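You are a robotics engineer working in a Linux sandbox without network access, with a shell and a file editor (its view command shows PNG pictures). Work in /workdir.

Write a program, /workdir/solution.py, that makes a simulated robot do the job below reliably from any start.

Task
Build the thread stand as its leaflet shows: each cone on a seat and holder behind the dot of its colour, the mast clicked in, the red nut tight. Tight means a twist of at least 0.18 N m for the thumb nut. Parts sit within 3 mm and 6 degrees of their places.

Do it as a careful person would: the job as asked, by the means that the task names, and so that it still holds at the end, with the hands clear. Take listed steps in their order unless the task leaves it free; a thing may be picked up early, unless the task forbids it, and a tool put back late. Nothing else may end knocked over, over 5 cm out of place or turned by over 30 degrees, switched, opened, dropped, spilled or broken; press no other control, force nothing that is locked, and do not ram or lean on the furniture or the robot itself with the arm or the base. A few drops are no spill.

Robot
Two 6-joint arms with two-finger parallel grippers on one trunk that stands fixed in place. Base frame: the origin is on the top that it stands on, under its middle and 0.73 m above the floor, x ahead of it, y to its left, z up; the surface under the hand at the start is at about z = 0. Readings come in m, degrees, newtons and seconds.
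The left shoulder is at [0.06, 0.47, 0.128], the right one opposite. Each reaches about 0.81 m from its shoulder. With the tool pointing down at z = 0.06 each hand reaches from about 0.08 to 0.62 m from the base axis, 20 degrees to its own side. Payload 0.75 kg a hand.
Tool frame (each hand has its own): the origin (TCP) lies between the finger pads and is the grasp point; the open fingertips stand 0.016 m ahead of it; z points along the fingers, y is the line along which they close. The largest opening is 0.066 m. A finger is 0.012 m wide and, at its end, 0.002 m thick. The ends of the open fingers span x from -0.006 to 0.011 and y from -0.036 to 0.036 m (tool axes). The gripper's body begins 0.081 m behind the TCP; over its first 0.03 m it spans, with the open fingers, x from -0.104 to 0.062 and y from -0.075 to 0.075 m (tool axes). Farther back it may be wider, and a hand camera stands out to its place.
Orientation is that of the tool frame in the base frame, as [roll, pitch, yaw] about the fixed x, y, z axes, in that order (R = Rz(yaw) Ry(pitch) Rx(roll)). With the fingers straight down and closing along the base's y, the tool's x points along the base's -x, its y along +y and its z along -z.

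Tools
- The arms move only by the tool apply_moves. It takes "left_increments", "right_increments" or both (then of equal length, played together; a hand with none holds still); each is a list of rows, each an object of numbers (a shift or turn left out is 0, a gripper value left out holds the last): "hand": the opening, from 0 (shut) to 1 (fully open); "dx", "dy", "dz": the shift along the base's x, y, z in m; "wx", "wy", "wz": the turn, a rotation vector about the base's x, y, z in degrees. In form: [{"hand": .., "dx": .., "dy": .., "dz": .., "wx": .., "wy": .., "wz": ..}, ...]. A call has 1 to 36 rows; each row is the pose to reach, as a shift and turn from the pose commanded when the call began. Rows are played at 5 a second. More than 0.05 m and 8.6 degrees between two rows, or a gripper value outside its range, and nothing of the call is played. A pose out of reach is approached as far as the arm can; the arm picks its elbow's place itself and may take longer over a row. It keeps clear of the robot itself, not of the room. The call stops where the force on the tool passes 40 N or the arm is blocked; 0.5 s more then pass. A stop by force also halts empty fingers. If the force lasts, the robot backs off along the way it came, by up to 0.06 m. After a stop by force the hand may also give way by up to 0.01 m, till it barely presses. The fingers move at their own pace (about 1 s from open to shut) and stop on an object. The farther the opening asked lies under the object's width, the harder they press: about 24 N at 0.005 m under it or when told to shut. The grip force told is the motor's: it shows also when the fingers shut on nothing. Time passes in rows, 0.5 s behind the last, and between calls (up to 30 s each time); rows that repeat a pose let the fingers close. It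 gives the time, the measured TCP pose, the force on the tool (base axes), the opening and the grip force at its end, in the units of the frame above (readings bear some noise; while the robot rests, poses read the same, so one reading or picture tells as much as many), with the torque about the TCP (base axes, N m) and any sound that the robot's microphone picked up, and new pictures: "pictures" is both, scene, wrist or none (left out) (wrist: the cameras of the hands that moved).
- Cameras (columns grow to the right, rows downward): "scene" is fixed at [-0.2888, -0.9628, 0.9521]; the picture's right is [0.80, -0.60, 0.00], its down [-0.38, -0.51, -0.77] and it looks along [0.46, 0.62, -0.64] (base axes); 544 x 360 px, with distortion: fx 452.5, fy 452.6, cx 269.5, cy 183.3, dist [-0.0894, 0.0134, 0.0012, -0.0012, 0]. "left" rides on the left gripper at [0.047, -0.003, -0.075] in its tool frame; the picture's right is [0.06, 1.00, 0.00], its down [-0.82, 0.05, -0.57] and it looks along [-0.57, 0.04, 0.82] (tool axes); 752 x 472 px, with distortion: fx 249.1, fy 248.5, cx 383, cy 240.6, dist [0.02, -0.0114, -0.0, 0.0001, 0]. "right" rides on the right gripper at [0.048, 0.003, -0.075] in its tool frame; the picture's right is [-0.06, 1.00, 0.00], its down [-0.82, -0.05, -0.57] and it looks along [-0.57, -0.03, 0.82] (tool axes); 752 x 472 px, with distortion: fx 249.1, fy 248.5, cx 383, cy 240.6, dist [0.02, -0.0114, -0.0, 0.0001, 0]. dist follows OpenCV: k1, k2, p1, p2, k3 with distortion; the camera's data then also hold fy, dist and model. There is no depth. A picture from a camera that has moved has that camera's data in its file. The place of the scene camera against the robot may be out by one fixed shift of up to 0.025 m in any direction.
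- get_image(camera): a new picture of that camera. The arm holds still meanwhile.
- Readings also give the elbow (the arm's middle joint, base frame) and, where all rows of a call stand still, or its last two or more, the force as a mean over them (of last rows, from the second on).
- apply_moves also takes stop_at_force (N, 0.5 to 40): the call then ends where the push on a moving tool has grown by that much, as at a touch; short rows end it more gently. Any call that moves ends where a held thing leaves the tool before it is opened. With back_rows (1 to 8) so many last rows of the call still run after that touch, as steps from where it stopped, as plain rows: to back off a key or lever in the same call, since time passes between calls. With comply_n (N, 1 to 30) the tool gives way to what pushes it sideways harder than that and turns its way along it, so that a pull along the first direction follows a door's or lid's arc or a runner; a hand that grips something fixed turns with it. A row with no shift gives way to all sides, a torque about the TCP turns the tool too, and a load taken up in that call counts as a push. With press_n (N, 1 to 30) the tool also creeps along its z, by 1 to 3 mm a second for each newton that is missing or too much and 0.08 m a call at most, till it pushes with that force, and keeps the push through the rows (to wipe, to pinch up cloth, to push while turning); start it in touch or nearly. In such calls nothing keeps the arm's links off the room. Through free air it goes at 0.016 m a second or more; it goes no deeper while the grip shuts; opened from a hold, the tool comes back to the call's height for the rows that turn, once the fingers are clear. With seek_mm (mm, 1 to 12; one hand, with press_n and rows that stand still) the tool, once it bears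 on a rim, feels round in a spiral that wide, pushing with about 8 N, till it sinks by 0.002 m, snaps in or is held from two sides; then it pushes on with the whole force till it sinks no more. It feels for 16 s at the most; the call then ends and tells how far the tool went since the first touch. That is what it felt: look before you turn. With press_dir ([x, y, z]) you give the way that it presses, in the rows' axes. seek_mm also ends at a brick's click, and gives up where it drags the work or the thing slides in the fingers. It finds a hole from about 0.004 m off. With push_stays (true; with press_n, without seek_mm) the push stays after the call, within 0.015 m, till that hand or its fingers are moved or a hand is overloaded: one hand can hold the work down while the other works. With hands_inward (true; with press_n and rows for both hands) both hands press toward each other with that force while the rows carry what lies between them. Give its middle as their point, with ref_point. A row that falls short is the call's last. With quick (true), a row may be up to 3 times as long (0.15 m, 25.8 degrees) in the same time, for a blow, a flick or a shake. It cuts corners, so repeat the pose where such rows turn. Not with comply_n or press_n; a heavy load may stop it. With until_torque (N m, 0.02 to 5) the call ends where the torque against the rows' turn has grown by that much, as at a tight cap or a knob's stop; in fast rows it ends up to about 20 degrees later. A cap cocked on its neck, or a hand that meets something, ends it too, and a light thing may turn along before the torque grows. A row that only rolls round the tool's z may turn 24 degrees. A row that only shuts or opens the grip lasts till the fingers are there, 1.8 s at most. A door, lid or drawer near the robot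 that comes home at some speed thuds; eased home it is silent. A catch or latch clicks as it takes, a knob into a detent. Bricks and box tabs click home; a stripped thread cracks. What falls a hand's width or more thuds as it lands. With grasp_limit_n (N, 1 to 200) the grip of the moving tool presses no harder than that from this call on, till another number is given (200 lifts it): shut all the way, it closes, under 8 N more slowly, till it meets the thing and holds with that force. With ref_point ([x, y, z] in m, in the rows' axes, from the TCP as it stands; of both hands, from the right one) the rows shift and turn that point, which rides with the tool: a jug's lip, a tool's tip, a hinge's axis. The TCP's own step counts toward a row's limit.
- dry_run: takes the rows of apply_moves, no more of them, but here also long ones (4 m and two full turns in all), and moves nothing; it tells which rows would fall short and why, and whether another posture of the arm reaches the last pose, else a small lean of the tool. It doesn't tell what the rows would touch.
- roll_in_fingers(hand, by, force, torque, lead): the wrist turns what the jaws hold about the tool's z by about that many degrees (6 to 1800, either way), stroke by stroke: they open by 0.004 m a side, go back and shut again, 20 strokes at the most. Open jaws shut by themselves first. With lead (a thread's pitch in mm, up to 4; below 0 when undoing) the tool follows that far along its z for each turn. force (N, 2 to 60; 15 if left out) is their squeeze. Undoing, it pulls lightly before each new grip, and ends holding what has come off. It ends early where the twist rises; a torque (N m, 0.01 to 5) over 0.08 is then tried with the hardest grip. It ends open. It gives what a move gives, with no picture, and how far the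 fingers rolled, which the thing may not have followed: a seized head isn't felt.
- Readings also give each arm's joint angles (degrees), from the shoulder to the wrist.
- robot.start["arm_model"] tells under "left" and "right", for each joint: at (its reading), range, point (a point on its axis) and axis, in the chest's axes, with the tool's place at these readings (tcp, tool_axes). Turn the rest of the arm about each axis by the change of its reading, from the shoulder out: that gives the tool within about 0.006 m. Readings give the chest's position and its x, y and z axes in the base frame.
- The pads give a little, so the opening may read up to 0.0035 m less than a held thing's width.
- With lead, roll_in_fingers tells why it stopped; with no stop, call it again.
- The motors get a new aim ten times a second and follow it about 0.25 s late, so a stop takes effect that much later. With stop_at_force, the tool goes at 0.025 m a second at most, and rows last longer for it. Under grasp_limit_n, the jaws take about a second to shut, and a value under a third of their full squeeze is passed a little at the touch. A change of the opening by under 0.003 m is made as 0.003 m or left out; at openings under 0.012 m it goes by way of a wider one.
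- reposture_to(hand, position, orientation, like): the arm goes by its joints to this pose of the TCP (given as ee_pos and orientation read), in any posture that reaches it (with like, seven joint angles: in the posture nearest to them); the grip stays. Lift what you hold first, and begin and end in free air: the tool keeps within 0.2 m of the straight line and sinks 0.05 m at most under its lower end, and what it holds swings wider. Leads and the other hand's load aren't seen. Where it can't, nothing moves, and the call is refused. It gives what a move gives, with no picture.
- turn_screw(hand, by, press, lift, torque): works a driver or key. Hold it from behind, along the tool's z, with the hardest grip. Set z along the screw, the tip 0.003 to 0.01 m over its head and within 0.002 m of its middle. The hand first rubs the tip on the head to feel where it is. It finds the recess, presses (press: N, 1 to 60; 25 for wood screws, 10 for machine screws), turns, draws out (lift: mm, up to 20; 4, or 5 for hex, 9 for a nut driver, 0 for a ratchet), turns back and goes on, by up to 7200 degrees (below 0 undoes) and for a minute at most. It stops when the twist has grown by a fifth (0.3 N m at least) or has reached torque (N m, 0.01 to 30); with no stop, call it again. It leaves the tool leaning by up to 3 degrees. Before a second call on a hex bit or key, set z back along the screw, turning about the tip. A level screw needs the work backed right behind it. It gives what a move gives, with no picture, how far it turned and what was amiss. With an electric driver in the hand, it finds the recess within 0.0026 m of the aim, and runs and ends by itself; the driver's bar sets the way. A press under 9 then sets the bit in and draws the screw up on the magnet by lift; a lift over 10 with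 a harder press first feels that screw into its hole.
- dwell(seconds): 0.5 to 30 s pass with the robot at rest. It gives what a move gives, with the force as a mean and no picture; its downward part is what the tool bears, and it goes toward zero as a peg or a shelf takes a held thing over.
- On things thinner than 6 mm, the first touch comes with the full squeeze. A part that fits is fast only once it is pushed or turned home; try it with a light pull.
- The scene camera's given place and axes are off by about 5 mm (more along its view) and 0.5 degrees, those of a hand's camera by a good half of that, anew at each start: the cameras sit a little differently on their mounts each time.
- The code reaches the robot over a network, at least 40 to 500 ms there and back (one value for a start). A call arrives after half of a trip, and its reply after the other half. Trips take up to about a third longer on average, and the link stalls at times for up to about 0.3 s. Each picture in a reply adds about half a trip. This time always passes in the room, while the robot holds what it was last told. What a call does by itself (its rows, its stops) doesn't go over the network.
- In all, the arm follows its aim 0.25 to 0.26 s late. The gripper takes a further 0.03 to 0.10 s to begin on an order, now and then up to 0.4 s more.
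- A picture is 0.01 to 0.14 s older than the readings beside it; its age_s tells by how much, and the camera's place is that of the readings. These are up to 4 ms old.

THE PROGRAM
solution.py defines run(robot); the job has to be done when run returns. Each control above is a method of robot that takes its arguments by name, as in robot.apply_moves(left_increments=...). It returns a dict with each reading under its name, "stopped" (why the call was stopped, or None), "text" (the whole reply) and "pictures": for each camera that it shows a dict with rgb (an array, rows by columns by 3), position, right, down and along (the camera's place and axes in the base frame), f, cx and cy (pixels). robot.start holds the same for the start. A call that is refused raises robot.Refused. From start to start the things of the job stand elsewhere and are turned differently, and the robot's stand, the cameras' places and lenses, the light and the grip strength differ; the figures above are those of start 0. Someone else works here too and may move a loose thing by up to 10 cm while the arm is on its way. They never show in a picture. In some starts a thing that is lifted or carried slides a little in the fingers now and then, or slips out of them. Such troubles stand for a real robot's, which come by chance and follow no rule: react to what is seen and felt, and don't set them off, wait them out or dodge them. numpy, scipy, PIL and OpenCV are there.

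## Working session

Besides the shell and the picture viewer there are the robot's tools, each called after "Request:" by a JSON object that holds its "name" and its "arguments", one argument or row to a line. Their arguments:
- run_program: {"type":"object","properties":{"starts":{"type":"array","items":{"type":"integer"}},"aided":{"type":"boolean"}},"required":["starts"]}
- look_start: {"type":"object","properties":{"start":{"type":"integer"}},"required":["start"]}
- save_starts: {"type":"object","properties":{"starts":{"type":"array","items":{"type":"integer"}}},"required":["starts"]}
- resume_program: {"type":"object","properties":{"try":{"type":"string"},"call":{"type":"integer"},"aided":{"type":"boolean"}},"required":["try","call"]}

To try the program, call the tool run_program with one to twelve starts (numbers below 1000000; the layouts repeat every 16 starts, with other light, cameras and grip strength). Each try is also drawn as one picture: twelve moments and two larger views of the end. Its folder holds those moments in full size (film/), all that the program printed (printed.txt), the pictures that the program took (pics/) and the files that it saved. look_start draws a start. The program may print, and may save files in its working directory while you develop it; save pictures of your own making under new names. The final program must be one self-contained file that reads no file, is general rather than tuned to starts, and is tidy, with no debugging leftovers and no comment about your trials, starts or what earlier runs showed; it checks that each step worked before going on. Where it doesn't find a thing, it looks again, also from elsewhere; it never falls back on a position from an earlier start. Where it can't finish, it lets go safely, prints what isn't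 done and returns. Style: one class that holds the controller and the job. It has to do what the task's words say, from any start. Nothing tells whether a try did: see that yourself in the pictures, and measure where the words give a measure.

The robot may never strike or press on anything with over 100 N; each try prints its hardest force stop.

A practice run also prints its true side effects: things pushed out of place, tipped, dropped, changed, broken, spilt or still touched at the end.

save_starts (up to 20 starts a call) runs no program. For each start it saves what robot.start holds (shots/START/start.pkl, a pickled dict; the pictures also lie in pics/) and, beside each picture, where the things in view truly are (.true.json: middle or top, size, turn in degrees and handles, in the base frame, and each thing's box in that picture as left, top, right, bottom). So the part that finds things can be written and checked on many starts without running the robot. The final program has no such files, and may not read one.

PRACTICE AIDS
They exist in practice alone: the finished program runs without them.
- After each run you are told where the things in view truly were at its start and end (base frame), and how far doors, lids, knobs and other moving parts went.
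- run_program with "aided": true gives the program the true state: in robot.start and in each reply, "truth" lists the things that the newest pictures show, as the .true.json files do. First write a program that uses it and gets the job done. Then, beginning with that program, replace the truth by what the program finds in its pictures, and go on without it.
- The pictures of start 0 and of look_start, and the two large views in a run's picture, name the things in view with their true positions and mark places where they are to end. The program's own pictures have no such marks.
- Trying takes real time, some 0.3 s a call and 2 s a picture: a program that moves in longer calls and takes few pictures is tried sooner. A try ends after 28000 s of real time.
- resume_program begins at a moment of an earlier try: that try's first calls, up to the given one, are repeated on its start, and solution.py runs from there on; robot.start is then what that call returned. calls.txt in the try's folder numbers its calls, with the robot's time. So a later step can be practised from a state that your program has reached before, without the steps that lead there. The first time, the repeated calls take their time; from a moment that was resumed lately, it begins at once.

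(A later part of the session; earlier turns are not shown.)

```bash
cd /workdir && cat src/30_vision.py src/50_see.py
```

```text
# ---------------------------------------------------------------- pictures

def project(view, points):
    """Pixels and depths of points in the base frame."""
    local = apply(view.from_base, points)
    depth = np.maximum(local[..., 2], 1e-3)
    return local[..., :2] / depth[..., None] * view.focal + view.centre, depth


def back_project(view, pixels, height):
    """Where the pixels' rays meet a level plane."""
    rays = np.c_[(pixels - view.centre) / view.focal, np.ones(len(pixels))] @ view.camera[:3, :3].T
    eye = view.camera[:3, 3]
    return eye + rays * ((height - eye[2]) / np.minimum(rays[:, 2:], -1e-3))


def lookup(image, pixels, *layer):
    """Values at the pixels; those outside the picture get the value of its rim."""
    rows, columns = image.shape[-2:]
    at = (pixels + 0.5).astype(int)
    return image[layer + (at[..., 1].clip(0, rows - 1), at[..., 0].clip(0, columns - 1))]


def wood_level(view):
    """The table's colour in this picture, or else as the camera last showed it."""
    pixels = view.image[view.clear][::7] + 1
    r, g, b = pixels.T
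    wood = (0.6 * r < g) & (g < 1.05 * r) & (0.45 * g < b) & (b < 0.76 * g) & (70 < r) & (r < OVEREXPOSED)
    if wood.sum() > 600:
        view.arm.wood = np.median(pixels[wood], 0)
    return view.arm.wood


def colour_mask(view, colour):
    """Which pixels have the colour; red that is overexposed counts as somewhat above green."""
    if "tones" not in view.cache:
        r, g, b = np.moveaxis((view.image + 1) * (WOOD / wood_level(view)).astype(np.float32), -1, 0)
        redness = np.log(r / g)
        view.cache["tones"] = np.where(view.image[..., 0] > OVEREXPOSED, redness.clip(0.17), redness), np.log(b / g), g
    if colour not in view.cache:
        view.cache[colour] = np.all([(low < tone) & (tone < high) for tone, (low, high)
                                     in zip(view.cache["tones"], COLOURS[colour])], axis=0)
    return view.cache[colour]


def edge_layers(view):
    """For eight directions, how well an edge that runs so shows near each pixel."""
    if "edges" not in view.cache:
        gx, gy = view.gradients
        xx, xy, yy = (gx * gx).sum(2), (gx * gy).sum(2), (gy * gy).sum(2)
        layers = []
        for a in np.arange(8) * np.pi / 8:
            across = xx * float(np.sin(a) ** 2) - xy * float(np.sin(2 * a)) + yy * float(np.cos(a) ** 2)
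            layer = np.square(np.square(across / (xx + yy + 1e-3))) * across / (across + 40)
            layers.append(cv2.blur(cv2.dilate(layer, np.ones((3, 3), np.uint8)), (3, 3)))
        view.cache["edges"] = np.array(layers)
    return view.cache["edges"]


def visible_outline(view, shape, pose, others):
    """Points of the outline that the view shows, their pixels and normals, and their share of the outline."""
    eye = view.camera[:3, 3]
    samples = outline(shape, apply(inverse(pose), eye))
    points = apply(pose, samples[:, :3])
    pixels, depth = project(view, points)
    run = project(view, points + 1e-4 * samples[:, 3:] @ pose[:3, :3].T)[0] - pixels
    normals = np.c_[-run[:, 1], run[:, 0]] / (np.linalg.norm(run, axis=1, keepdims=True) + 1e-12)
    seen = lookup(view.clear, pixels) & (depth > 0.02)
    for other in others:
        if not seen.any():
            break
        into = inverse(other.pose)
        start, ends = apply(into, eye), apply(into, points[seen])
        rays, to_middle = ends - start, other.shape.middle - start
        t = (rays @ to_middle / (rays ** 2).sum(1)).clip(0, 1)
        if (np.linalg.norm(t[:, None] * rays - to_middle, axis=1) < other.shape.reach).any():
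            seen[seen] = ~hidden(other.shape, start, ends)
    return points[seen], pixels[seen], normals[seen], seen.sum() / max(len(seen), 1)


def nearest_edges(view, pixels, normals, reach):
    """Offset along each normal to the likeliest edge, and that edge's strength."""
    steps = np.arange(-reach - 0.5, reach + 0.6, 0.5)
    at = (pixels[:, None] + steps[:, None] * normals[:, None]).astype(np.float32)
    gx, gy = (cv2.remap(g, at, None, cv2.INTER_CUBIC) for g in view.gradients)
    nx, ny = normals[:, 0, None, None], normals[:, 1, None, None]
    across, along = np.linalg.norm(gx * nx + gy * ny, axis=2), np.linalg.norm(gy * nx - gx * ny, axis=2)
    before, here, after = across[:, :-2], across[:, 1:-1], across[:, 2:]
    strength = np.where((here >= before) & (here > after), here - along[:, 1:-1], 0).clip(0)
    best = np.arange(len(pixels)), (strength * np.exp(-2 * (steps[1:-1] / reach) ** 2)).argmax(1)
    bend = np.minimum(before[best] - 2 * here[best] + after[best], -1e-6)
    return steps[1:-1][best[1]] + (0.25 * (before[best] - after[best]) / bend).clip(-0.5, 0.5), strength[best]


def edge_terms(view, body, others, frame, reach):
    """For each outline point in view: the offset to its edge, that edge's strength, the blur to allow,
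    and how the offset changes with a twist of the body in the frame."""
    seen = [visible_outline(view, t.shape, t.pose, [o for o in [*body, *others] if o is not t]) for t in body]
    points, pixels, normals = (np.vstack([s[k] for s in seen]) for k in range(3))
    if not len(points):
        return np.zeros((0, 9)), 0.0
    blur = np.hypot(0.6, 0.2 * MM * view.focal[0] / project(view, points)[1])
    nudged = project(view, points + 1e-5 * frame[:3, :3].T[:, None])[0]
    pull = ((nudged - pixels) * normals).sum(-1).T / 1e-5
    return np.column_stack([*nearest_edges(view, pixels, normals, reach), blur, pull,
                            np.cross(apply(inverse(frame), points), pull)]), seen[0][3]


def fit_outline(views, things, spread, frame=None, others=(), reaches=(6, 4, 3, 2)):
    """Moves the things, as one body, till their outlines lie on the pictures' edges.

    spread is how far they may be off: shifts and turns in the axes of the frame.
    The result's pose is that of the first thing.
    """
    frame = shift(*things[0].pose[:3, 3]) if frame is None else frame
    into, prior, twist = inverse(frame), np.diag(1 / np.square(spread)), np.zeros(6)
    fit = Record(pose=things[0].pose, support=0.0, shown=0.0, count=0, information=0 * prior)
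    for reach in reaches:
        body = [Record(shape=t.shape, pose=frame @ from_twist(twist) @ into @ t.pose) for t in things]
        terms, shown = zip(*(edge_terms(view, body, others, frame, reach) for view in views))
        terms = np.vstack(terms)
        if len(terms) < 10:
            fit.support = 0.0
            return fit
        (offsets, strength, blur), rates, step = terms[:, :3].T, terms[:, 3:], np.zeros(6)
        for scale in reach * np.array([0.9, 0.6, 0.45, 0.4, 0.4]):
            weights = (strength / 15).clip(0, 1) / (1 + ((offsets - rates @ step) / scale) ** 2) ** 2 / blur ** 2
            fit.information = rates.T * weights @ rates
            step = np.linalg.solve(fit.information + prior, rates.T @ (weights * offsets) - prior @ twist)
        twist += step
        fit.pose = frame @ from_twist(twist) @ into @ things[0].pose
        fit.count, fit.shown = len(terms), max(shown)
        fit.support = np.mean((np.abs(offsets - rates @ step) < 1.4 * blur) & (strength > 3))
    return fit


def colour_share(view, colour, points):
    """Along the last axis: the share of the points in clear view that have the colour, and the share in view."""
    pixels = project(view, points)[0]
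    clear = lookup(view.clear, pixels)
    return (lookup(colour_mask(view, colour), pixels) & clear).sum(-1) / clear.sum(-1).clip(1), clear.mean(-1)


def edge_scores(view, places, samples):
    """How well the picture's edges match the outline samples, shifted to each of the places."""
    points = places[:, None] + samples[:, :3]
    pixels = project(view, points)[0]
    run = project(view, points + 1e-3 * samples[:, 3:])[0] - pixels
    layer = np.round(np.arctan2(run[..., 1], run[..., 0]) * 8 / np.pi).astype(int) % 8
    clear = lookup(view.clear, pixels)
    return (lookup(edge_layers(view), pixels, layer) * clear).sum(1) / (0.8 * clear.sum(1) + 0.2 * len(samples))


def likely_poses(view, shape, colour, rests, within, most):
    """The best places for the shape in any of its resting poses, by colour and edges."""
    seeds = cv2.dilate(colour_mask(view, colour).astype(np.uint8), np.ones((5, 5), np.uint8)).astype(bool)
    stride = 2 if len(rests) < 4 else 3
    pixels = stride * np.argwhere((seeds & view.clear)[::stride, ::stride])[:, ::-1]
    found, places, eye = [], {}, view.camera[:3, 3]
    for rest in rests:
        height = round(apply(rest, shape.middle)[2], 4)
        if height not in places:
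            points = back_project(view, pixels, height)
            places[height] = points[within(points) & (np.linalg.norm(points - eye, axis=1) < 0.62)] * [1, 1, 0]
        points, probes = places[height], apply(rest, shape.probes)
        for some, need in ((probes[[0, len(probes) // 2, -1]], 0.6), (probes[::3], 0.7)):
            share, seen = colour_share(view, colour, points[:, None] + some)
            points = points[(share >= need) & (seen > 0.3)]
        if len(points):
            samples = outline(shape, apply(inverse(rest), eye - np.median(points, 0)))
            samples = np.c_[apply(rest, samples[:, :3]), samples[:, 3:] @ rest[:3, :3].T]
            for count, keep in ((12, 400), (70, 40)):
                scores = edge_scores(view, points, samples[np.linspace(0, len(samples) - 1, count).astype(int)])
                order = np.argsort(-scores)[:keep]
                points, scores = points[order], scores[order]
            found += [(score, point, rest) for score, point in zip(scores, points) if score > 0.25]
    poses, taken = [], np.zeros((0, 3))
    for _, point, rest in sorted(found, key=lambda f: -f[0])[:600]:
        near = np.linalg.norm(taken - point, axis=1) < 0.015
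        repeated = any(close and earlier is rest for close, (_, earlier) in zip(near, poses))
        if len(poses) < most and near.sum() < max(2, most - 12) and not repeated:
            poses.append((point, rest))
            taken = np.vstack([taken, point])
    return [shift(*point) @ rest for point, rest in poses]


def round_spots(view, colour):
    """The middles of the spots of this colour that would have a dot's size on the plate."""
    mask, spots = (colour_mask(view, colour) & view.clear).astype(np.uint8), []
    for contour in cv2.findContours(mask, cv2.RETR_EXTERNAL, cv2.CHAIN_APPROX_NONE)[0]:
        if 14 < len(contour) < 300:
            rim = back_project(view, contour[:, 0], PLATE_TOP)[:, :2]
            radii = np.linalg.norm(rim - rim.mean(0), axis=1) / DOT_RADIUS
            if 0.65 < radii.mean() < 1.25 and radii.std() < 0.2:
                spots.append(rim.mean(0))
    return spots


def find_dots(view):
    """The plate's pose as its dots give it, and their colours from left to right; or None.

    One of the four dots may be hidden or washed out.
    """
    spots, best, found = {colour: round_spots(view, colour) for colour in CONE_COLOURS}, 0, None
    for colours, unseen in itertools.product(itertools.permutations(CONE_COLOURS), (None, *CONE_COLOURS)):
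        y = PIN_Y[[colour != unseen for colour in colours]]
        for places in map(np.array, itertools.product(*(spots[colour] for colour in colours if colour != unseen))):
            along, middle = np.polyfit(y, places, 1)
            score = len(y) - np.abs(places - middle - np.outer(y, along)).max() / 0.007
            if score > max(best, len(y) - 1) and abs(np.linalg.norm(along) - 1) < 0.12 and along[1] > 0.7:
                pose = shift(*middle) @ turn(2, np.arctan2(-along[0], along[1])) @ shift(-DOT_X)
                best, found = score, (pose, colours)
    return found
    # ------------------------------------------------------------ seeing

    def look(self, arm):
        """A new picture of the arm's camera, straightened, with the fingers masked out."""
        reply = self.robot.apply_moves(**{arm.side + "_increments": [{"dz": 0.0}]}, pictures="wrist")
        self.take_readings(arm, reply)
        self.feel_grip(arm)
        rgb = reply["pictures"][arm.side]["rgb"].astype(np.float32)
        image = cv2.GaussianBlur(cv2.remap(rgb, arm.straighten, None, cv2.INTER_CUBIC,
                                           borderMode=cv2.BORDER_REPLICATE), (0, 0), 0.6).clip(0)
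        view = Record(arm=arm, q=arm.q, opening=arm.opening, image=image, focal=arm.focal, centre=arm.centre, cache={},
                      gradients=[cv2.Sobel(image, -1, *order, ksize=1, scale=0.5) for order in ((1, 0), (0, 1))])
        if len(arm.finger_views) < 5 and not arm.held:
            self.measure_mount(view)
        view.clear = self.clear_pixels(arm, arm.opening)
        return self.place_view(view)

    def place_view(self, view):
        view.tool = self.tool(view.arm, view.q)
        view.camera = view.tool @ view.arm.mount
        view.from_base = inverse(view.camera)
        return view

    @staticmethod
    def clear_pixels(arm, opening, fingers=True):
        rows, columns = arm.straighten.shape[:2]
        covered = ((arm.straighten < 1) | (arm.straighten > (columns - 2, rows - 2))).any(2).astype(np.uint8)
        covered[[0, -1]] = covered[:, [0, -1]] = 1
        lens = Record(from_base=inverse(arm.mount), focal=arm.focal, centre=arm.centre)
        for hull in FINGER_HULLS if fingers else ():
            for corners in np.split(both_fingers(np.array(hull) * MM, opening), 2):
                pixels = project(lens, corners)[0].clip(-9e3, 9e3).astype(np.int32)
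                cv2.fillConvexPoly(covered, cv2.convexHull(pixels), 1)
        return cv2.dilate(covered, np.ones((7, 7), np.uint8)) == 0

    def measure_mount(self, view):
        """Finds how the camera truly sits on the hand from the fingers' edges in its picture."""
        arm = view.arm
        dusk = view.image.max(2).clip(55, 110)
        dusk = np.dstack([dusk] * 3)
        lens = Record(camera=arm.told_mount, from_base=inverse(arm.told_mount), focal=arm.focal, centre=arm.centre,
                      clear=self.clear_pixels(arm, 0, fingers=False),
                      gradients=[cv2.Sobel(dusk, -1, *order, ksize=1, scale=0.5) for order in ((1, 0), (0, 1))])
        fingers = Record(shape=finger_outline(view.opening), pose=shift())
        fit = fit_outline([lens], [fingers], spread_of(3, 3, 3, 0.15, 0.15, 0.15), arm.told_mount, (),
                          (26, 14, 8, 4, 3, 2))
        if fit.support > 0.5:
            arm.finger_views.append(to_twist(inverse(fit.pose)))
            arm.mount = from_twist(np.median(arm.finger_views, 0)) @ arm.told_mount

    def stand(self):
        """The plate and what sits on it."""
        return [self.plate] + [part for part in self.parts if part.placed]

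    def sight_plate(self, view, guess=None):
        """The plate's pose as this view shows it; good sightings are kept for the calibration."""
        stand = [t for t in self.stand() if t.kind in ("plate", "seat", "holder")]
        others = self.obstacles(*stand) + self.in_hand(view)
        if guess is not None:
            fit = fit_outline([view], [thing("plate", guess)], spread_of(15, 15, 15, 3, 3, 3), None, others,
                              (12, 9, 7, 5, 4, 3, 2, 2))
        else:
            fit = fit_outline([view], stand, spread_of(2, 2, 2, 0.4, 0.4, 0.4), view.tool, others, (5, 3, 2))
        if fit.support < 0.45 or fit.count < 60:
            return None
        fitted = [Record(shape=t.shape, pose=fit.pose @ inverse(self.plate.pose) @ t.pose) for t in stand]
        exact = fit_outline([view], fitted, spread_of(3, 3, 3, 0.6, 0.6, 0.6), view.camera, others, (2,))
        doubt = (2 * inverse(exact.information + np.diag(spread_of(20, 20, 20, 4, 4, 4) ** -2))
                 + np.diag(spread_of(0.3, 0.3, 0.3, 0.07, 0.07, 0.07) ** 2))
        self.sightings.append(Record(arm=view.arm, q=view.q, plate=view.from_base @ exact.pose,
                                     weights=np.linalg.cholesky(inverse(doubt)).T))
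        return fit.pose

    def calibrate(self):
        """Solves for the plate's place and each arm's errors, so that all sightings agree."""
        arms = list(self.arms.values())
        usual = np.r_[np.array([1, 1, 1, 2, 2, 3, 0.1, 0.1, 1]) * DEG, spread_of(0.5, 0.5, 0.5, 0.2, 0.2, 0.2)]
        groups = [(k, arm, [s for s in self.sightings if s.arm is arm]) for k, arm in enumerate(arms)]
        groups = [(k, arm, *(np.array([getattr(s, name) for s in seen]) for name in ("q", "plate", "weights")))
                  for k, arm, seen in groups if seen]

        def misfit(x):
            plate, errors = shift(x[0], x[1]) @ turn(2, x[2]), x[3:].reshape(2, -1)
            terms = [(errors / usual).ravel()]
            for k, arm, q, seen, weights in groups:
                off = inverse(self.tool(arm, q, errors[k]) @ arm.mount) @ plate @ inverse(seen)
                twists = np.c_[off[:, :3, 3], Rotation.from_matrix(off[:, :3, :3]).as_rotvec()]
                terms.append((weights @ twists[..., None]).ravel())
            return np.concatenate(terms)

        old = self.plate.pose
        start = np.r_[old[:2, 3], np.arctan2(old[1, 0], old[0, 0]), arms[0].errors, arms[1].errors]
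        x = least_squares(misfit, start, loss="soft_l1", f_scale=2, x_scale=0.01, max_nfev=12, ftol=1e-3).x
        arms[0].errors, arms[1].errors = x[3:].reshape(2, -1)
        change = shift(x[0], x[1]) @ turn(2, x[2]) @ inverse(old)
        for t in filter(None, [self.plate, self.block, self.leaflet, *self.parts]):
            t.pose = change @ t.pose

    @staticmethod
    def in_hand(view):
        held = view.arm.held
        return [Record(shape=held.part.shape, pose=view.tool @ held.pose)] if held else []

    def next_view(self, arm, points, worth, lowest=0.27):
        """Goes to a pose, unlike the arm's earlier ones, that shows the most of the points; and looks."""
        x, y, z, swing, lean = self.random.uniform((0.08, -0.6, lowest, -110 * DEG, -15 * DEG),
                                                   (0.5, 0.6, 0.31, 110 * DEG, 35 * DEG), (1500, 5)).T
        shoulder = SHOULDER[arm.side]
        tools = shift(x, shoulder[1] + y, z) @ pointing(np.arctan2(y, x - shoulder[0]) + swing, lean)
        q = self.solve(arm, tools)
        ahead, aside = tools[:, :2, 3].T
        usable = np.isfinite(q[:, 0]) & (np.abs(aside) < 0.62) & ((aside < 0.3) | (ahead < 0.3))
        q, cameras = q[usable], tools[usable] @ arm.mount
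        lens = Record(from_base=inverse(cameras), focal=arm.focal, centre=arm.centre)
        roomy = cv2.erode(self.clear_pixels(arm, FULL_OPENING).astype(np.uint8), np.ones((31, 31), np.uint8))
        rays = points - cameras[:, None, :3, 3]
        distance = np.linalg.norm(rays, axis=2)
        shown = lookup(roomy, project(lens, points)[0]) * (-rays[..., 2] / distance > 0.6)
        gains = (shown * worth * np.minimum(0.4 / distance, 1.4)).sum(1) / worth.sum()
        for earlier in arm.cameras:
            apart = np.linalg.norm((cameras - earlier)[:, :3] * [0.2, 0.2, 0.2, 1], axis=(1, 2))
            gains *= 1 - 0.7 * np.exp(-(apart / 0.14) ** 2)
        for k in np.argsort(-gains * (1 - 0.08 * np.abs(q - arm.q).max(1)))[:40]:
            if (self.gaps(arm, q[k:k + 1], FULL_OPENING, self.obstacles()).min() > 0.012
                    and self.travel(arm, q[k], None if arm.held else FULL_OPENING, 0 if self.floor else 0.13)):
                arm.cameras = arm.cameras[-5:] + [cameras[k]]
                worth[shown[k] > 0] *= 0.15
                break
        return self.look(arm)

    def plate_points(self):
        return apply(self.plate.pose, np.array([(x, y, PLATE_TOP) for y in PIN_Y for x in (DOT_X, 0.02)]))

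    def gauge_arm(self, arm, views):
        """Calibrates the arm from several views of the plate."""
        self.engage(arm)
        for _ in range(10):
            if sum(s.arm is arm for s in self.sightings) >= 5:
                return True
            views.append(self.next_view(arm, self.plate_points(), np.ones(8)))
            dots = find_dots(views[-1])
            if dots or sum(s.arm is arm for s in self.sightings) >= 2:
                if self.sight_plate(views[-1], dots[0] if dots else None) is not None:
                    self.calibrate()
        return self.gauged(arm)

    def gauged(self, arm):
        return sum(s.arm is arm for s in self.sightings) >= 3
```

```bash
cd /workdir && cat src/55_find.py src/60_plan.py
```

```text
    # ------------------------------------------------------------ finding the parts

    def match(self, views, part, spread=spread_of(9, 9, 1.2, 0.4, 0.4, 9), reaches=(4, 3, 2), but=()):
        """Fits the part near its pose, and rates the fit by edges and colour."""
        others = self.obstacles(part, *but) + [t for t in self.in_hand(views[0]) if t.shape is not part.shape]
        fit = fit_outline(views, [part], spread, shift(*middle_of(part)), others, reaches)
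        share = colour_share(views[0], part.colour, apply(fit.pose, part.shape.probes))[0] if part.colour else 1
        fit.quality = fit.support * min(1, fit.shown / 0.7) * min(1, 0.3 + share) * min(1, fit.count / 25)
        return fit

    def confirmation(self, views, part, but=()):
        """How well each of the views shows the part just where it is thought to be."""
        return [self.match([view], part, spread_of(2, 2, 1, 0.3, 0.3, 1.5), (3, 2), but).quality for view in views]

    def vacant(self, points, *but):
        """Which of the points lie over the work area, and not over a known thing."""
        x, y = apply(inverse(self.plate.pose), points)[:, :2].T
        free = (-0.42 < x) & (x < 0.36) & (np.abs(y) < 0.52)
        for t in self.obstacles(*but):
            near = free & (np.abs(points - middle_of(t))[:, :2] < t.shape.reach).all(1)
            free[near] = distance_to(t.shape, apply(inverse(t.pose), points[near] * [1, 1, 0] + [0, 0, 0.008])) > 0.006
        return free

    def detect(self, view, kind, colour, within, most, but=()):
        """Things of the kind that the view shows standing where within() allows, the best fitting first."""
        shape = SHAPES[kind]
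        poses = likely_poses(view, shape, colour, resting(shape, 0), within, most)
        found = [thing(kind, pose, colour) for pose in poses]
        for part in found:
            fit = self.match([view], part, but=but)
            part.pose, part.quality = fit.pose, fit.quality
        return sorted(found, key=lambda part: -part.quality)

    def missing(self):
        counts = [(kind, colour, count - sum((p.kind, p.colour) == (kind, colour) for p in self.parts))
                  for kind, colour, count in KIT]
        return [entry for entry in counts if entry[2]]

    def find_parts(self, views, fresh, need):
        """Adds the missing parts that one of the fresh views shows and another view confirms."""
        for kind, colour, count in self.missing():
            for view in fresh:
                for part in self.detect(view, kind, colour, self.vacant, 2 * count + 2) if count else ():
                    if (count and part.quality > need and self.vacant(middle_of(part)[None])[0]
                            and max(self.confirmation([v for v in views if v is not view], part)) > need - 0.1):
                        self.parts.append(part)
                        count -= 1

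    def find_moved(self, view, part, radius, need):
        """Looks for the part standing on the table round its last place; tells whether the view shows it."""
        kind, colour, but = part.kind, part.colour, (part,)
        if kind == "mast":
            kind, colour, but = "mast in block", "wood", (part, self.block)

        def within(points):
            return self.vacant(points, *but) & (np.linalg.norm((points - part.pose[:3, 3])[:, :2], axis=1) < radius)

        for best in self.detect(view, kind, colour, within, 4, but)[:1]:
            dbg('again', round(best.quality, 2), difference(best.pose, part.pose)[:3] * 1000)
            if best.quality > need:
                part.pose = best.pose
                if part.kind == "mast":
                    self.block.pose, part.pose = best.pose, best.pose @ shift(z=MAST_FOOT)
                return True
        return False

    def plausible(self, guess):
        """Whether a fallen part could lie so: borne from below, and not where another of its kind is."""
        skin, middle = apply(guess.pose, guess.shape.skin), middle_of(guess)
        gaps = np.minimum(skin[:, 2], self.room(skin))
        feet = (skin - middle)[gaps < 6 * MM] @ turn(2, np.arange(8) * np.pi / 4)[:, :3, 0].T
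        apart = [np.linalg.norm(middle_of(t) - middle) for t in self.obstacles() if t.kind == guess.kind]
        return (-8 * MM < gaps.min() < 5 * MM and feet.max(0).min() > -15 * MM
                and min(apart, default=1) > 0.75 * min(guess.shape.width, guess.shape.height))

    def find_fallen(self, views, part, radius, need):
        """Looks for the part in any attitude, also on the stand; tells whether two of the views agree on it."""
        def within(points):
            free = np.linalg.norm((points - part.pose[:3, 3])[:, :2], axis=1) < radius
            free[free] = self.room(points[free]) > 2 * MM
            return free

        shape, found = part.shape, []
        rests = [rest for tilt in shape.falls + shape.askew for level in (0, PLATE_TOP)
                 for rest in resting(shape, tilt * DEG, None, level)]
        poses = likely_poses(views[0], shape, part.colour or "steel", rests, within, 20)
        if part.kind == "mast":  # upright, it mirrors the table
            rests = [rest for level in (0, MAST_FOOT, 0.039) for rest in resting(shape, 0, None, level)]
            poses += likely_poses(views[0], shape, "wood", rests, within, 14)
        guesses = [(pose, spread_of(6, 6, 5, 7, 7, 7)) for pose in poses]
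        guesses += [(shift(z=up * MM) @ self.site_pose(site), spread_of(0.6, 0.6, 3, 0.5, 0.5, 2))
                    for site in self.sites if site.base is self.plate or site.base.placed for up in (0, 6, 11)]
        for pose, spread in guesses:
            guess = thing(part.kind, pose, part.colour)
            fit = self.match(views[:1], guess, spread)
            if fit.quality > 0.35:
                guess.pose = fit.pose
                guess.pose = self.match(views, guess, spread, (6, 4, 3, 2)).pose
                if self.plausible(guess):
                    found.append((np.sort(self.confirmation(views, guess))[-2:] @ (0.7, 0.3), guess))
        quality, best = max(found, key=lambda f: f[0], default=(0, None))
        dbg('fallen', round(quality, 2), best is not None and np.r_[middle_of(best) * 1000, np.arccos(best.pose[2, 2].clip(-1, 1)) / DEG])
        if quality > need:
            part.pose = squared(best)
        return quality > need

    def search(self, part):
        """Looks from several sides for a part that is no longer where it was."""
        arms = sorted(filter(self.gauged, self.arms.values()),
                      key=lambda arm: np.linalg.norm(SHOULDER[arm.side] - part.pose[:3, 3]))
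        grid = np.array([(x, y, 0) for x in np.linspace(-1, 1, 7) for y in np.linspace(-1, 1, 7)])
        views, lowest = [], 0.27 if part.kind == "mast" else 0.17
        for arm, radius, need in zip(itertools.cycle(arms), (0.13, 0.2, 0.3, 0.5), (0.66, 0.58, 0.5, 0.5)):
            points, worth = part.pose[:3, 3] * [1, 1, 0] + 0.8 * radius * grid, np.exp(-(grid ** 2).sum(1))
            self.engage(arm)
            for _ in range(4):
                views.insert(0, self.next_view(arm, points, worth, lowest))
                if (self.find_moved(views[0], part, radius + 0.1, 0.75)
                        or len(views) > 1 and self.find_fallen(views[:4], part, radius + 0.1, need)):
                    part.lost = False
                    return
        raise Unfinished(f"the {part.kind} is lost")

    def find_leaflet(self, views):
        """Places the leaflet, which leans behind the plate, by its edges in all views."""
        shape, best = SHAPES["leaflet"], []
        places = np.array([(x, y, 0) for x in np.arange(0.06, 0.17, 0.003) for y in np.arange(-0.08, 0.08, 0.005)])
        places = apply(self.plate.pose, places)
        for rest in turn(2, np.arange(-6, 6.1, 1.5) * DEG):
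            samples = np.c_[apply(rest, shape.edges[::2, :3]), shape.edges[::2, 3:] @ rest[:3, :3].T]
            scores = sum(edge_scores(view, places, samples) ** 2 for view in views)
            best.append((scores.max(), shift(*places[scores.argmax()]) @ rest))
        self.leaflet = thing("leaflet", max(best, key=lambda b: b[0])[1])

    def split_mast(self):
        mast, = (part for part in self.parts if part.kind == "mast in block")
        self.block = thing("block", mast.pose)
        vars(mast).update(vars(thing("mast", mast.pose @ shift(z=MAST_FOOT))))

    def survey(self):
        """Finds the plate, calibrates the right arm on it and finds the parts."""
        right, left = self.arms["right"], self.arms["left"]
        row = np.array([(x, y, 0) for x in (0.3, 0.38) for y in np.arange(-0.5, 0.1, 0.04)])
        worth, views = np.ones(len(row)), []
        self.engage(right)
        while self.plate is None and len(views) < 12:
            views.append(self.next_view(right, row, worth))
            dots = find_dots(views[-1])
            if dots:
                self.plate, self.dot_colours = thing("plate", dots[0]), dots[1]
                if self.sight_plate(views[-1], dots[0]) is None:
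                    self.plate = None
        if self.plate is None or not self.gauge_arm(right, views):
            raise Unfinished("the base plate was not found")
        cells = np.array([(x, y, 0) for x in np.arange(-0.33, 0.21, 0.04) for y in np.arange(-0.38, 0.39, 0.04)
                          if x < 0.1 or abs(y) > 0.2])
        cells = apply(self.plate.pose, cells)
        cells = cells[np.linalg.norm(cells - SHOULDER["right"] * [1, 1, 0], axis=1) > 0.12]
        worth = np.ones(len(cells))
        views += [self.next_view(right, cells, worth) for _ in range(3)]
        if self.plate.pose[1, 3] > -0.3:
            self.gauge_arm(left, views)
        self.find_leaflet([self.place_view(view) for view in views])
        for need in (0.75, 0.55):
            self.find_parts(views, views[::-1], need)
        for attempt in range(16):
            if not self.missing():
                self.floor = 0.0
                self.split_mast()
                self.fixtures.append(thing("other kits", self.plate.pose))
                return
            arm = left if attempt // 4 % 2 and self.gauged(left) else right
            self.engage(arm)
            views.append(self.next_view(arm, cells, worth))
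            self.find_parts(views, views[-1:], 0.55)
        raise Unfinished("not found: " + ", ".join(f"{colour} {kind}" for kind, colour, _ in self.missing()))
    # ------------------------------------------------------------ planning a grasp

    def rate(self, arm, tools, rise, opening, part):
        """The cost of coming down by rise to each of the tool poses; infinite where it can't be done."""
        q = self.solve(arm, shift(z=np.linspace(0, rise, 3))[:, None] @ tools)
        able, costs = np.isfinite(q).all((0, 2)), np.full(len(tools), np.inf)
        if able.any():
            q = q[:, able]
            gaps = self.gaps(arm, q.reshape(-1, 6), opening, self.obstacles(part))
            gaps = np.delete(gaps, 1, axis=1).reshape(3, able.sum(), -1).min(0)
            margins = np.minimum(q - JOINT_LOW, JOINT_HIGH - q).min(0)
            crowded = 3 * ((1 - gaps / 0.025).clip(0) ** 4).sum(1) + np.where(gaps.min(1) > 1.2 * MM, 0, np.inf)
            strained = ((1 - margins / (18 * DEG)).clip(0) ** 2).sum(1) + 0.1 * (q[0, :, [3, 5]] ** 2).sum(0)
            costs[able] = crowded + strained
        return costs

    @staticmethod
    def symmetries(shape):
        return turn(2, np.arange(0, 2 * np.pi - 0.01, 2 * np.pi / (shape.turns or 24)))

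    def grasps(self, part, lean):
        """Tool poses that take the part at this lean from its axis, with the fingertips clear of the table."""
        shape = part.shape
        turns = self.symmetries(shape)
        if not shape.turns:
            turns = turn(2, np.arctan2(part.pose[2, 1], part.pose[2, 0])) @ turns
        tools = part.pose @ shift(z=shape.grip) @ turns @ pointing(0, lean) @ shift(*-PAD * [part.kind != "nut", 1, 1])
        tools = tools[(np.abs(tools[:, 2, 1]) < 0.1) & (tools[:, 2, 2] < -0.5)]
        lowest = apply(tools, np.array(FINGER_HULLS[0]) * MM)[..., 2].min(1)
        return shift(z=(3.2 * MM - lowest).clip(0)) @ tools

    @staticmethod
    def approach_height(part, tool):
        """How far above its grasp the tool has its fingertips well over the part."""
        return apply(part.pose, np.vstack(part.shape.corners))[:, 2].max() + 0.045 - tool[2, 3]

    @staticmethod
    def delivering(shape, poses, in_hand):
        """The tool's poses with the shape at these poses, or higher if the fingertips reach below it."""
        tools = poses @ inverse(in_hand)
        tips = apply(tools, np.array(FINGER_HULLS[0]) * MM)[..., 2].min(-1)
        return shift(z=(apply(poses, np.vstack(shape.corners))[..., 2].min(-1) + 1.8 * MM - tips).clip(0)) @ tools

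    def best_delivery(self, arm, part, in_hand, site):
        """The cost and the tool pose of the best way to put the part, held so, on the site."""
        tools = self.delivering(part.shape, self.site_pose(site) @ self.symmetries(part.shape), in_hand)
        costs = self.rate(arm, tools, site.depth + HOVER, min(part.shape.width + 0.011, FULL_OPENING), part)
        return costs.min() + 4 * np.isinf(costs).mean() * (site.kind == "nut"), tools[costs.argmin()]

    def best_grasp(self, arm, part, site):
        """The cheapest grasp with which the arm can both take the part and put it on the site; or None."""
        plans = []
        for lean in LEANS if part.pose[2, 2] > 0.99 else LEANS_AFTER_FALL:
            tools = self.grasps(part, lean)
            if len(tools):
                costs = self.rate(arm, tools, self.approach_height(part, tools[0]), part.shape.width + 0.022, part)
                if np.isfinite(costs.min()):
                    tool = tools[costs.argmin()]
                    in_hand = inverse(tool) @ part.pose
                    cost = costs.min() + self.best_delivery(arm, part, in_hand, site)[0] + 2 * lean ** 2
                    cost += 2 * part.failures.count((arm.side, lean))
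                    cost += 4 * (abs(lean) > STEEP_LEAN and site.kind != "table")
                    plans.append(Record(arm=arm, cost=cost, lean=lean, grasp=inverse(part.pose) @ tool, site=site))
        return min((plan for plan in plans if np.isfinite(plan.cost)), key=lambda plan: plan.cost, default=None)

    def table_sites(self, part, near, rest=turn(2, np.pi / 2)):
        """Free places on the table, the nearest first, at which the part can be put down so turned."""
        if part.kind == "mast" and rest[2, 2] == 1:
            return [Record(kind="table", base=self.block, offset=shift(z=MAST_FOOT), depth=0.03, rank=0)]
        places = apply(self.plate.pose, np.array([(x, y, 0) for x in np.arange(-0.26, 0.15, 0.02)
                                                  for y in np.arange(-0.38, 0.39, 0.02)]))
        spots = places[:, None] + apply(rest, part.shape.probes[::2]) * [1, 1, 0] + [0, 0, 0.008]
        places = places[self.room(spots, part).min(1) > 0.026]
        return [Record(kind="table", base=None, offset=shift(*place) @ rest, depth=0.0, rank=0)
                for place in places[np.argsort(np.linalg.norm(places[:, :2] - near[:2], axis=1))]]

    def lying_sites(self, part, near):
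        """Free places on the table at which the part can be laid on its side, in several directions."""
        yaws = np.arange(8) * np.pi / 4
        sides = [rest for tilt in part.shape.falls[1:2] for rest in resting(part.shape, tilt * DEG, yaws)]
        return [site for rest in sides for site in self.table_sites(part, near, rest)[:9:4]]

    def cheapest(self, part, site):
        plans = filter(None, (self.best_grasp(arm, part, site) for arm in self.arms.values() if self.gauged(arm)))
        return min(plans, key=lambda plan: plan.cost, default=None)

    def part_for(self, site):
        loose = [p for p in self.parts if not p.placed and p.kind == site.kind and site.colour in (None, p.colour)]
        return max(loose, key=lambda p: (p.lost, p is self.current, p.pose[1, 3]))

    def foreseen(self, part, pose, site):
        """The cheapest way to take the part from this pose to the site, once the earlier sites are filled."""
        poses = [p.pose for p in self.parts]
        for earlier in self.sites[:site.rank]:
            if earlier.part is None:
                self.part_for(earlier).pose = self.site_pose(earlier)
        part.pose = pose
        plan = self.cheapest(part, site)
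        for p, pose in zip(self.parts, poses):
            p.pose = pose
        return plan

    def relays(self, part, site, stops):
        """Plans for a first step to one of the stops, each after the cost of the whole way to the site."""
        options = []
        for stop in stops:
            onward = self.foreseen(part, self.site_pose(stop), site) if len(options) < 6 else None
            first = onward and self.cheapest(part, stop)
            options += [(first.cost + onward.cost + 2, first)] if first else []
        return options

    def plan(self, part, site):
        """Which arm takes the part, and how: straight to the site, or first to a handier place or attitude."""
        direct = self.foreseen(part, part.pose, site)
        if direct and part.kind == "mast" and part.pose[2, 2] < 0.99:
            direct.cost += 20  # taken up from the table, it hides its foot; its block is the easier aim
        if direct and direct.cost < 5:
            return direct
        handy = np.array([0.24, 0.7 * self.plate.pose[1, 3]])
        standing = self.table_sites(part, handy)[:120:3]
        options = self.relays(part, site, standing) + ([(direct.cost, direct)] if direct else [])
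        if not options and part.pose[2, 2] < 0.7:
            lying = self.lying_sites(part, handy)
            for goal in [site, *standing[:3]]:
                options = options or self.relays(part, goal, lying)
        if options:
            return min(options, key=lambda option: option[0])[1]
        if any(not self.gauged(arm) and self.gauge_arm(arm, []) for arm in self.arms.values()):
            return self.plan(part, site)
        raise Unfinished(f"there is no way to take the {part.kind} to its place")

    @staticmethod
    def site_pose(site):
        return site.base.pose @ site.offset if site.base else site.offset
```

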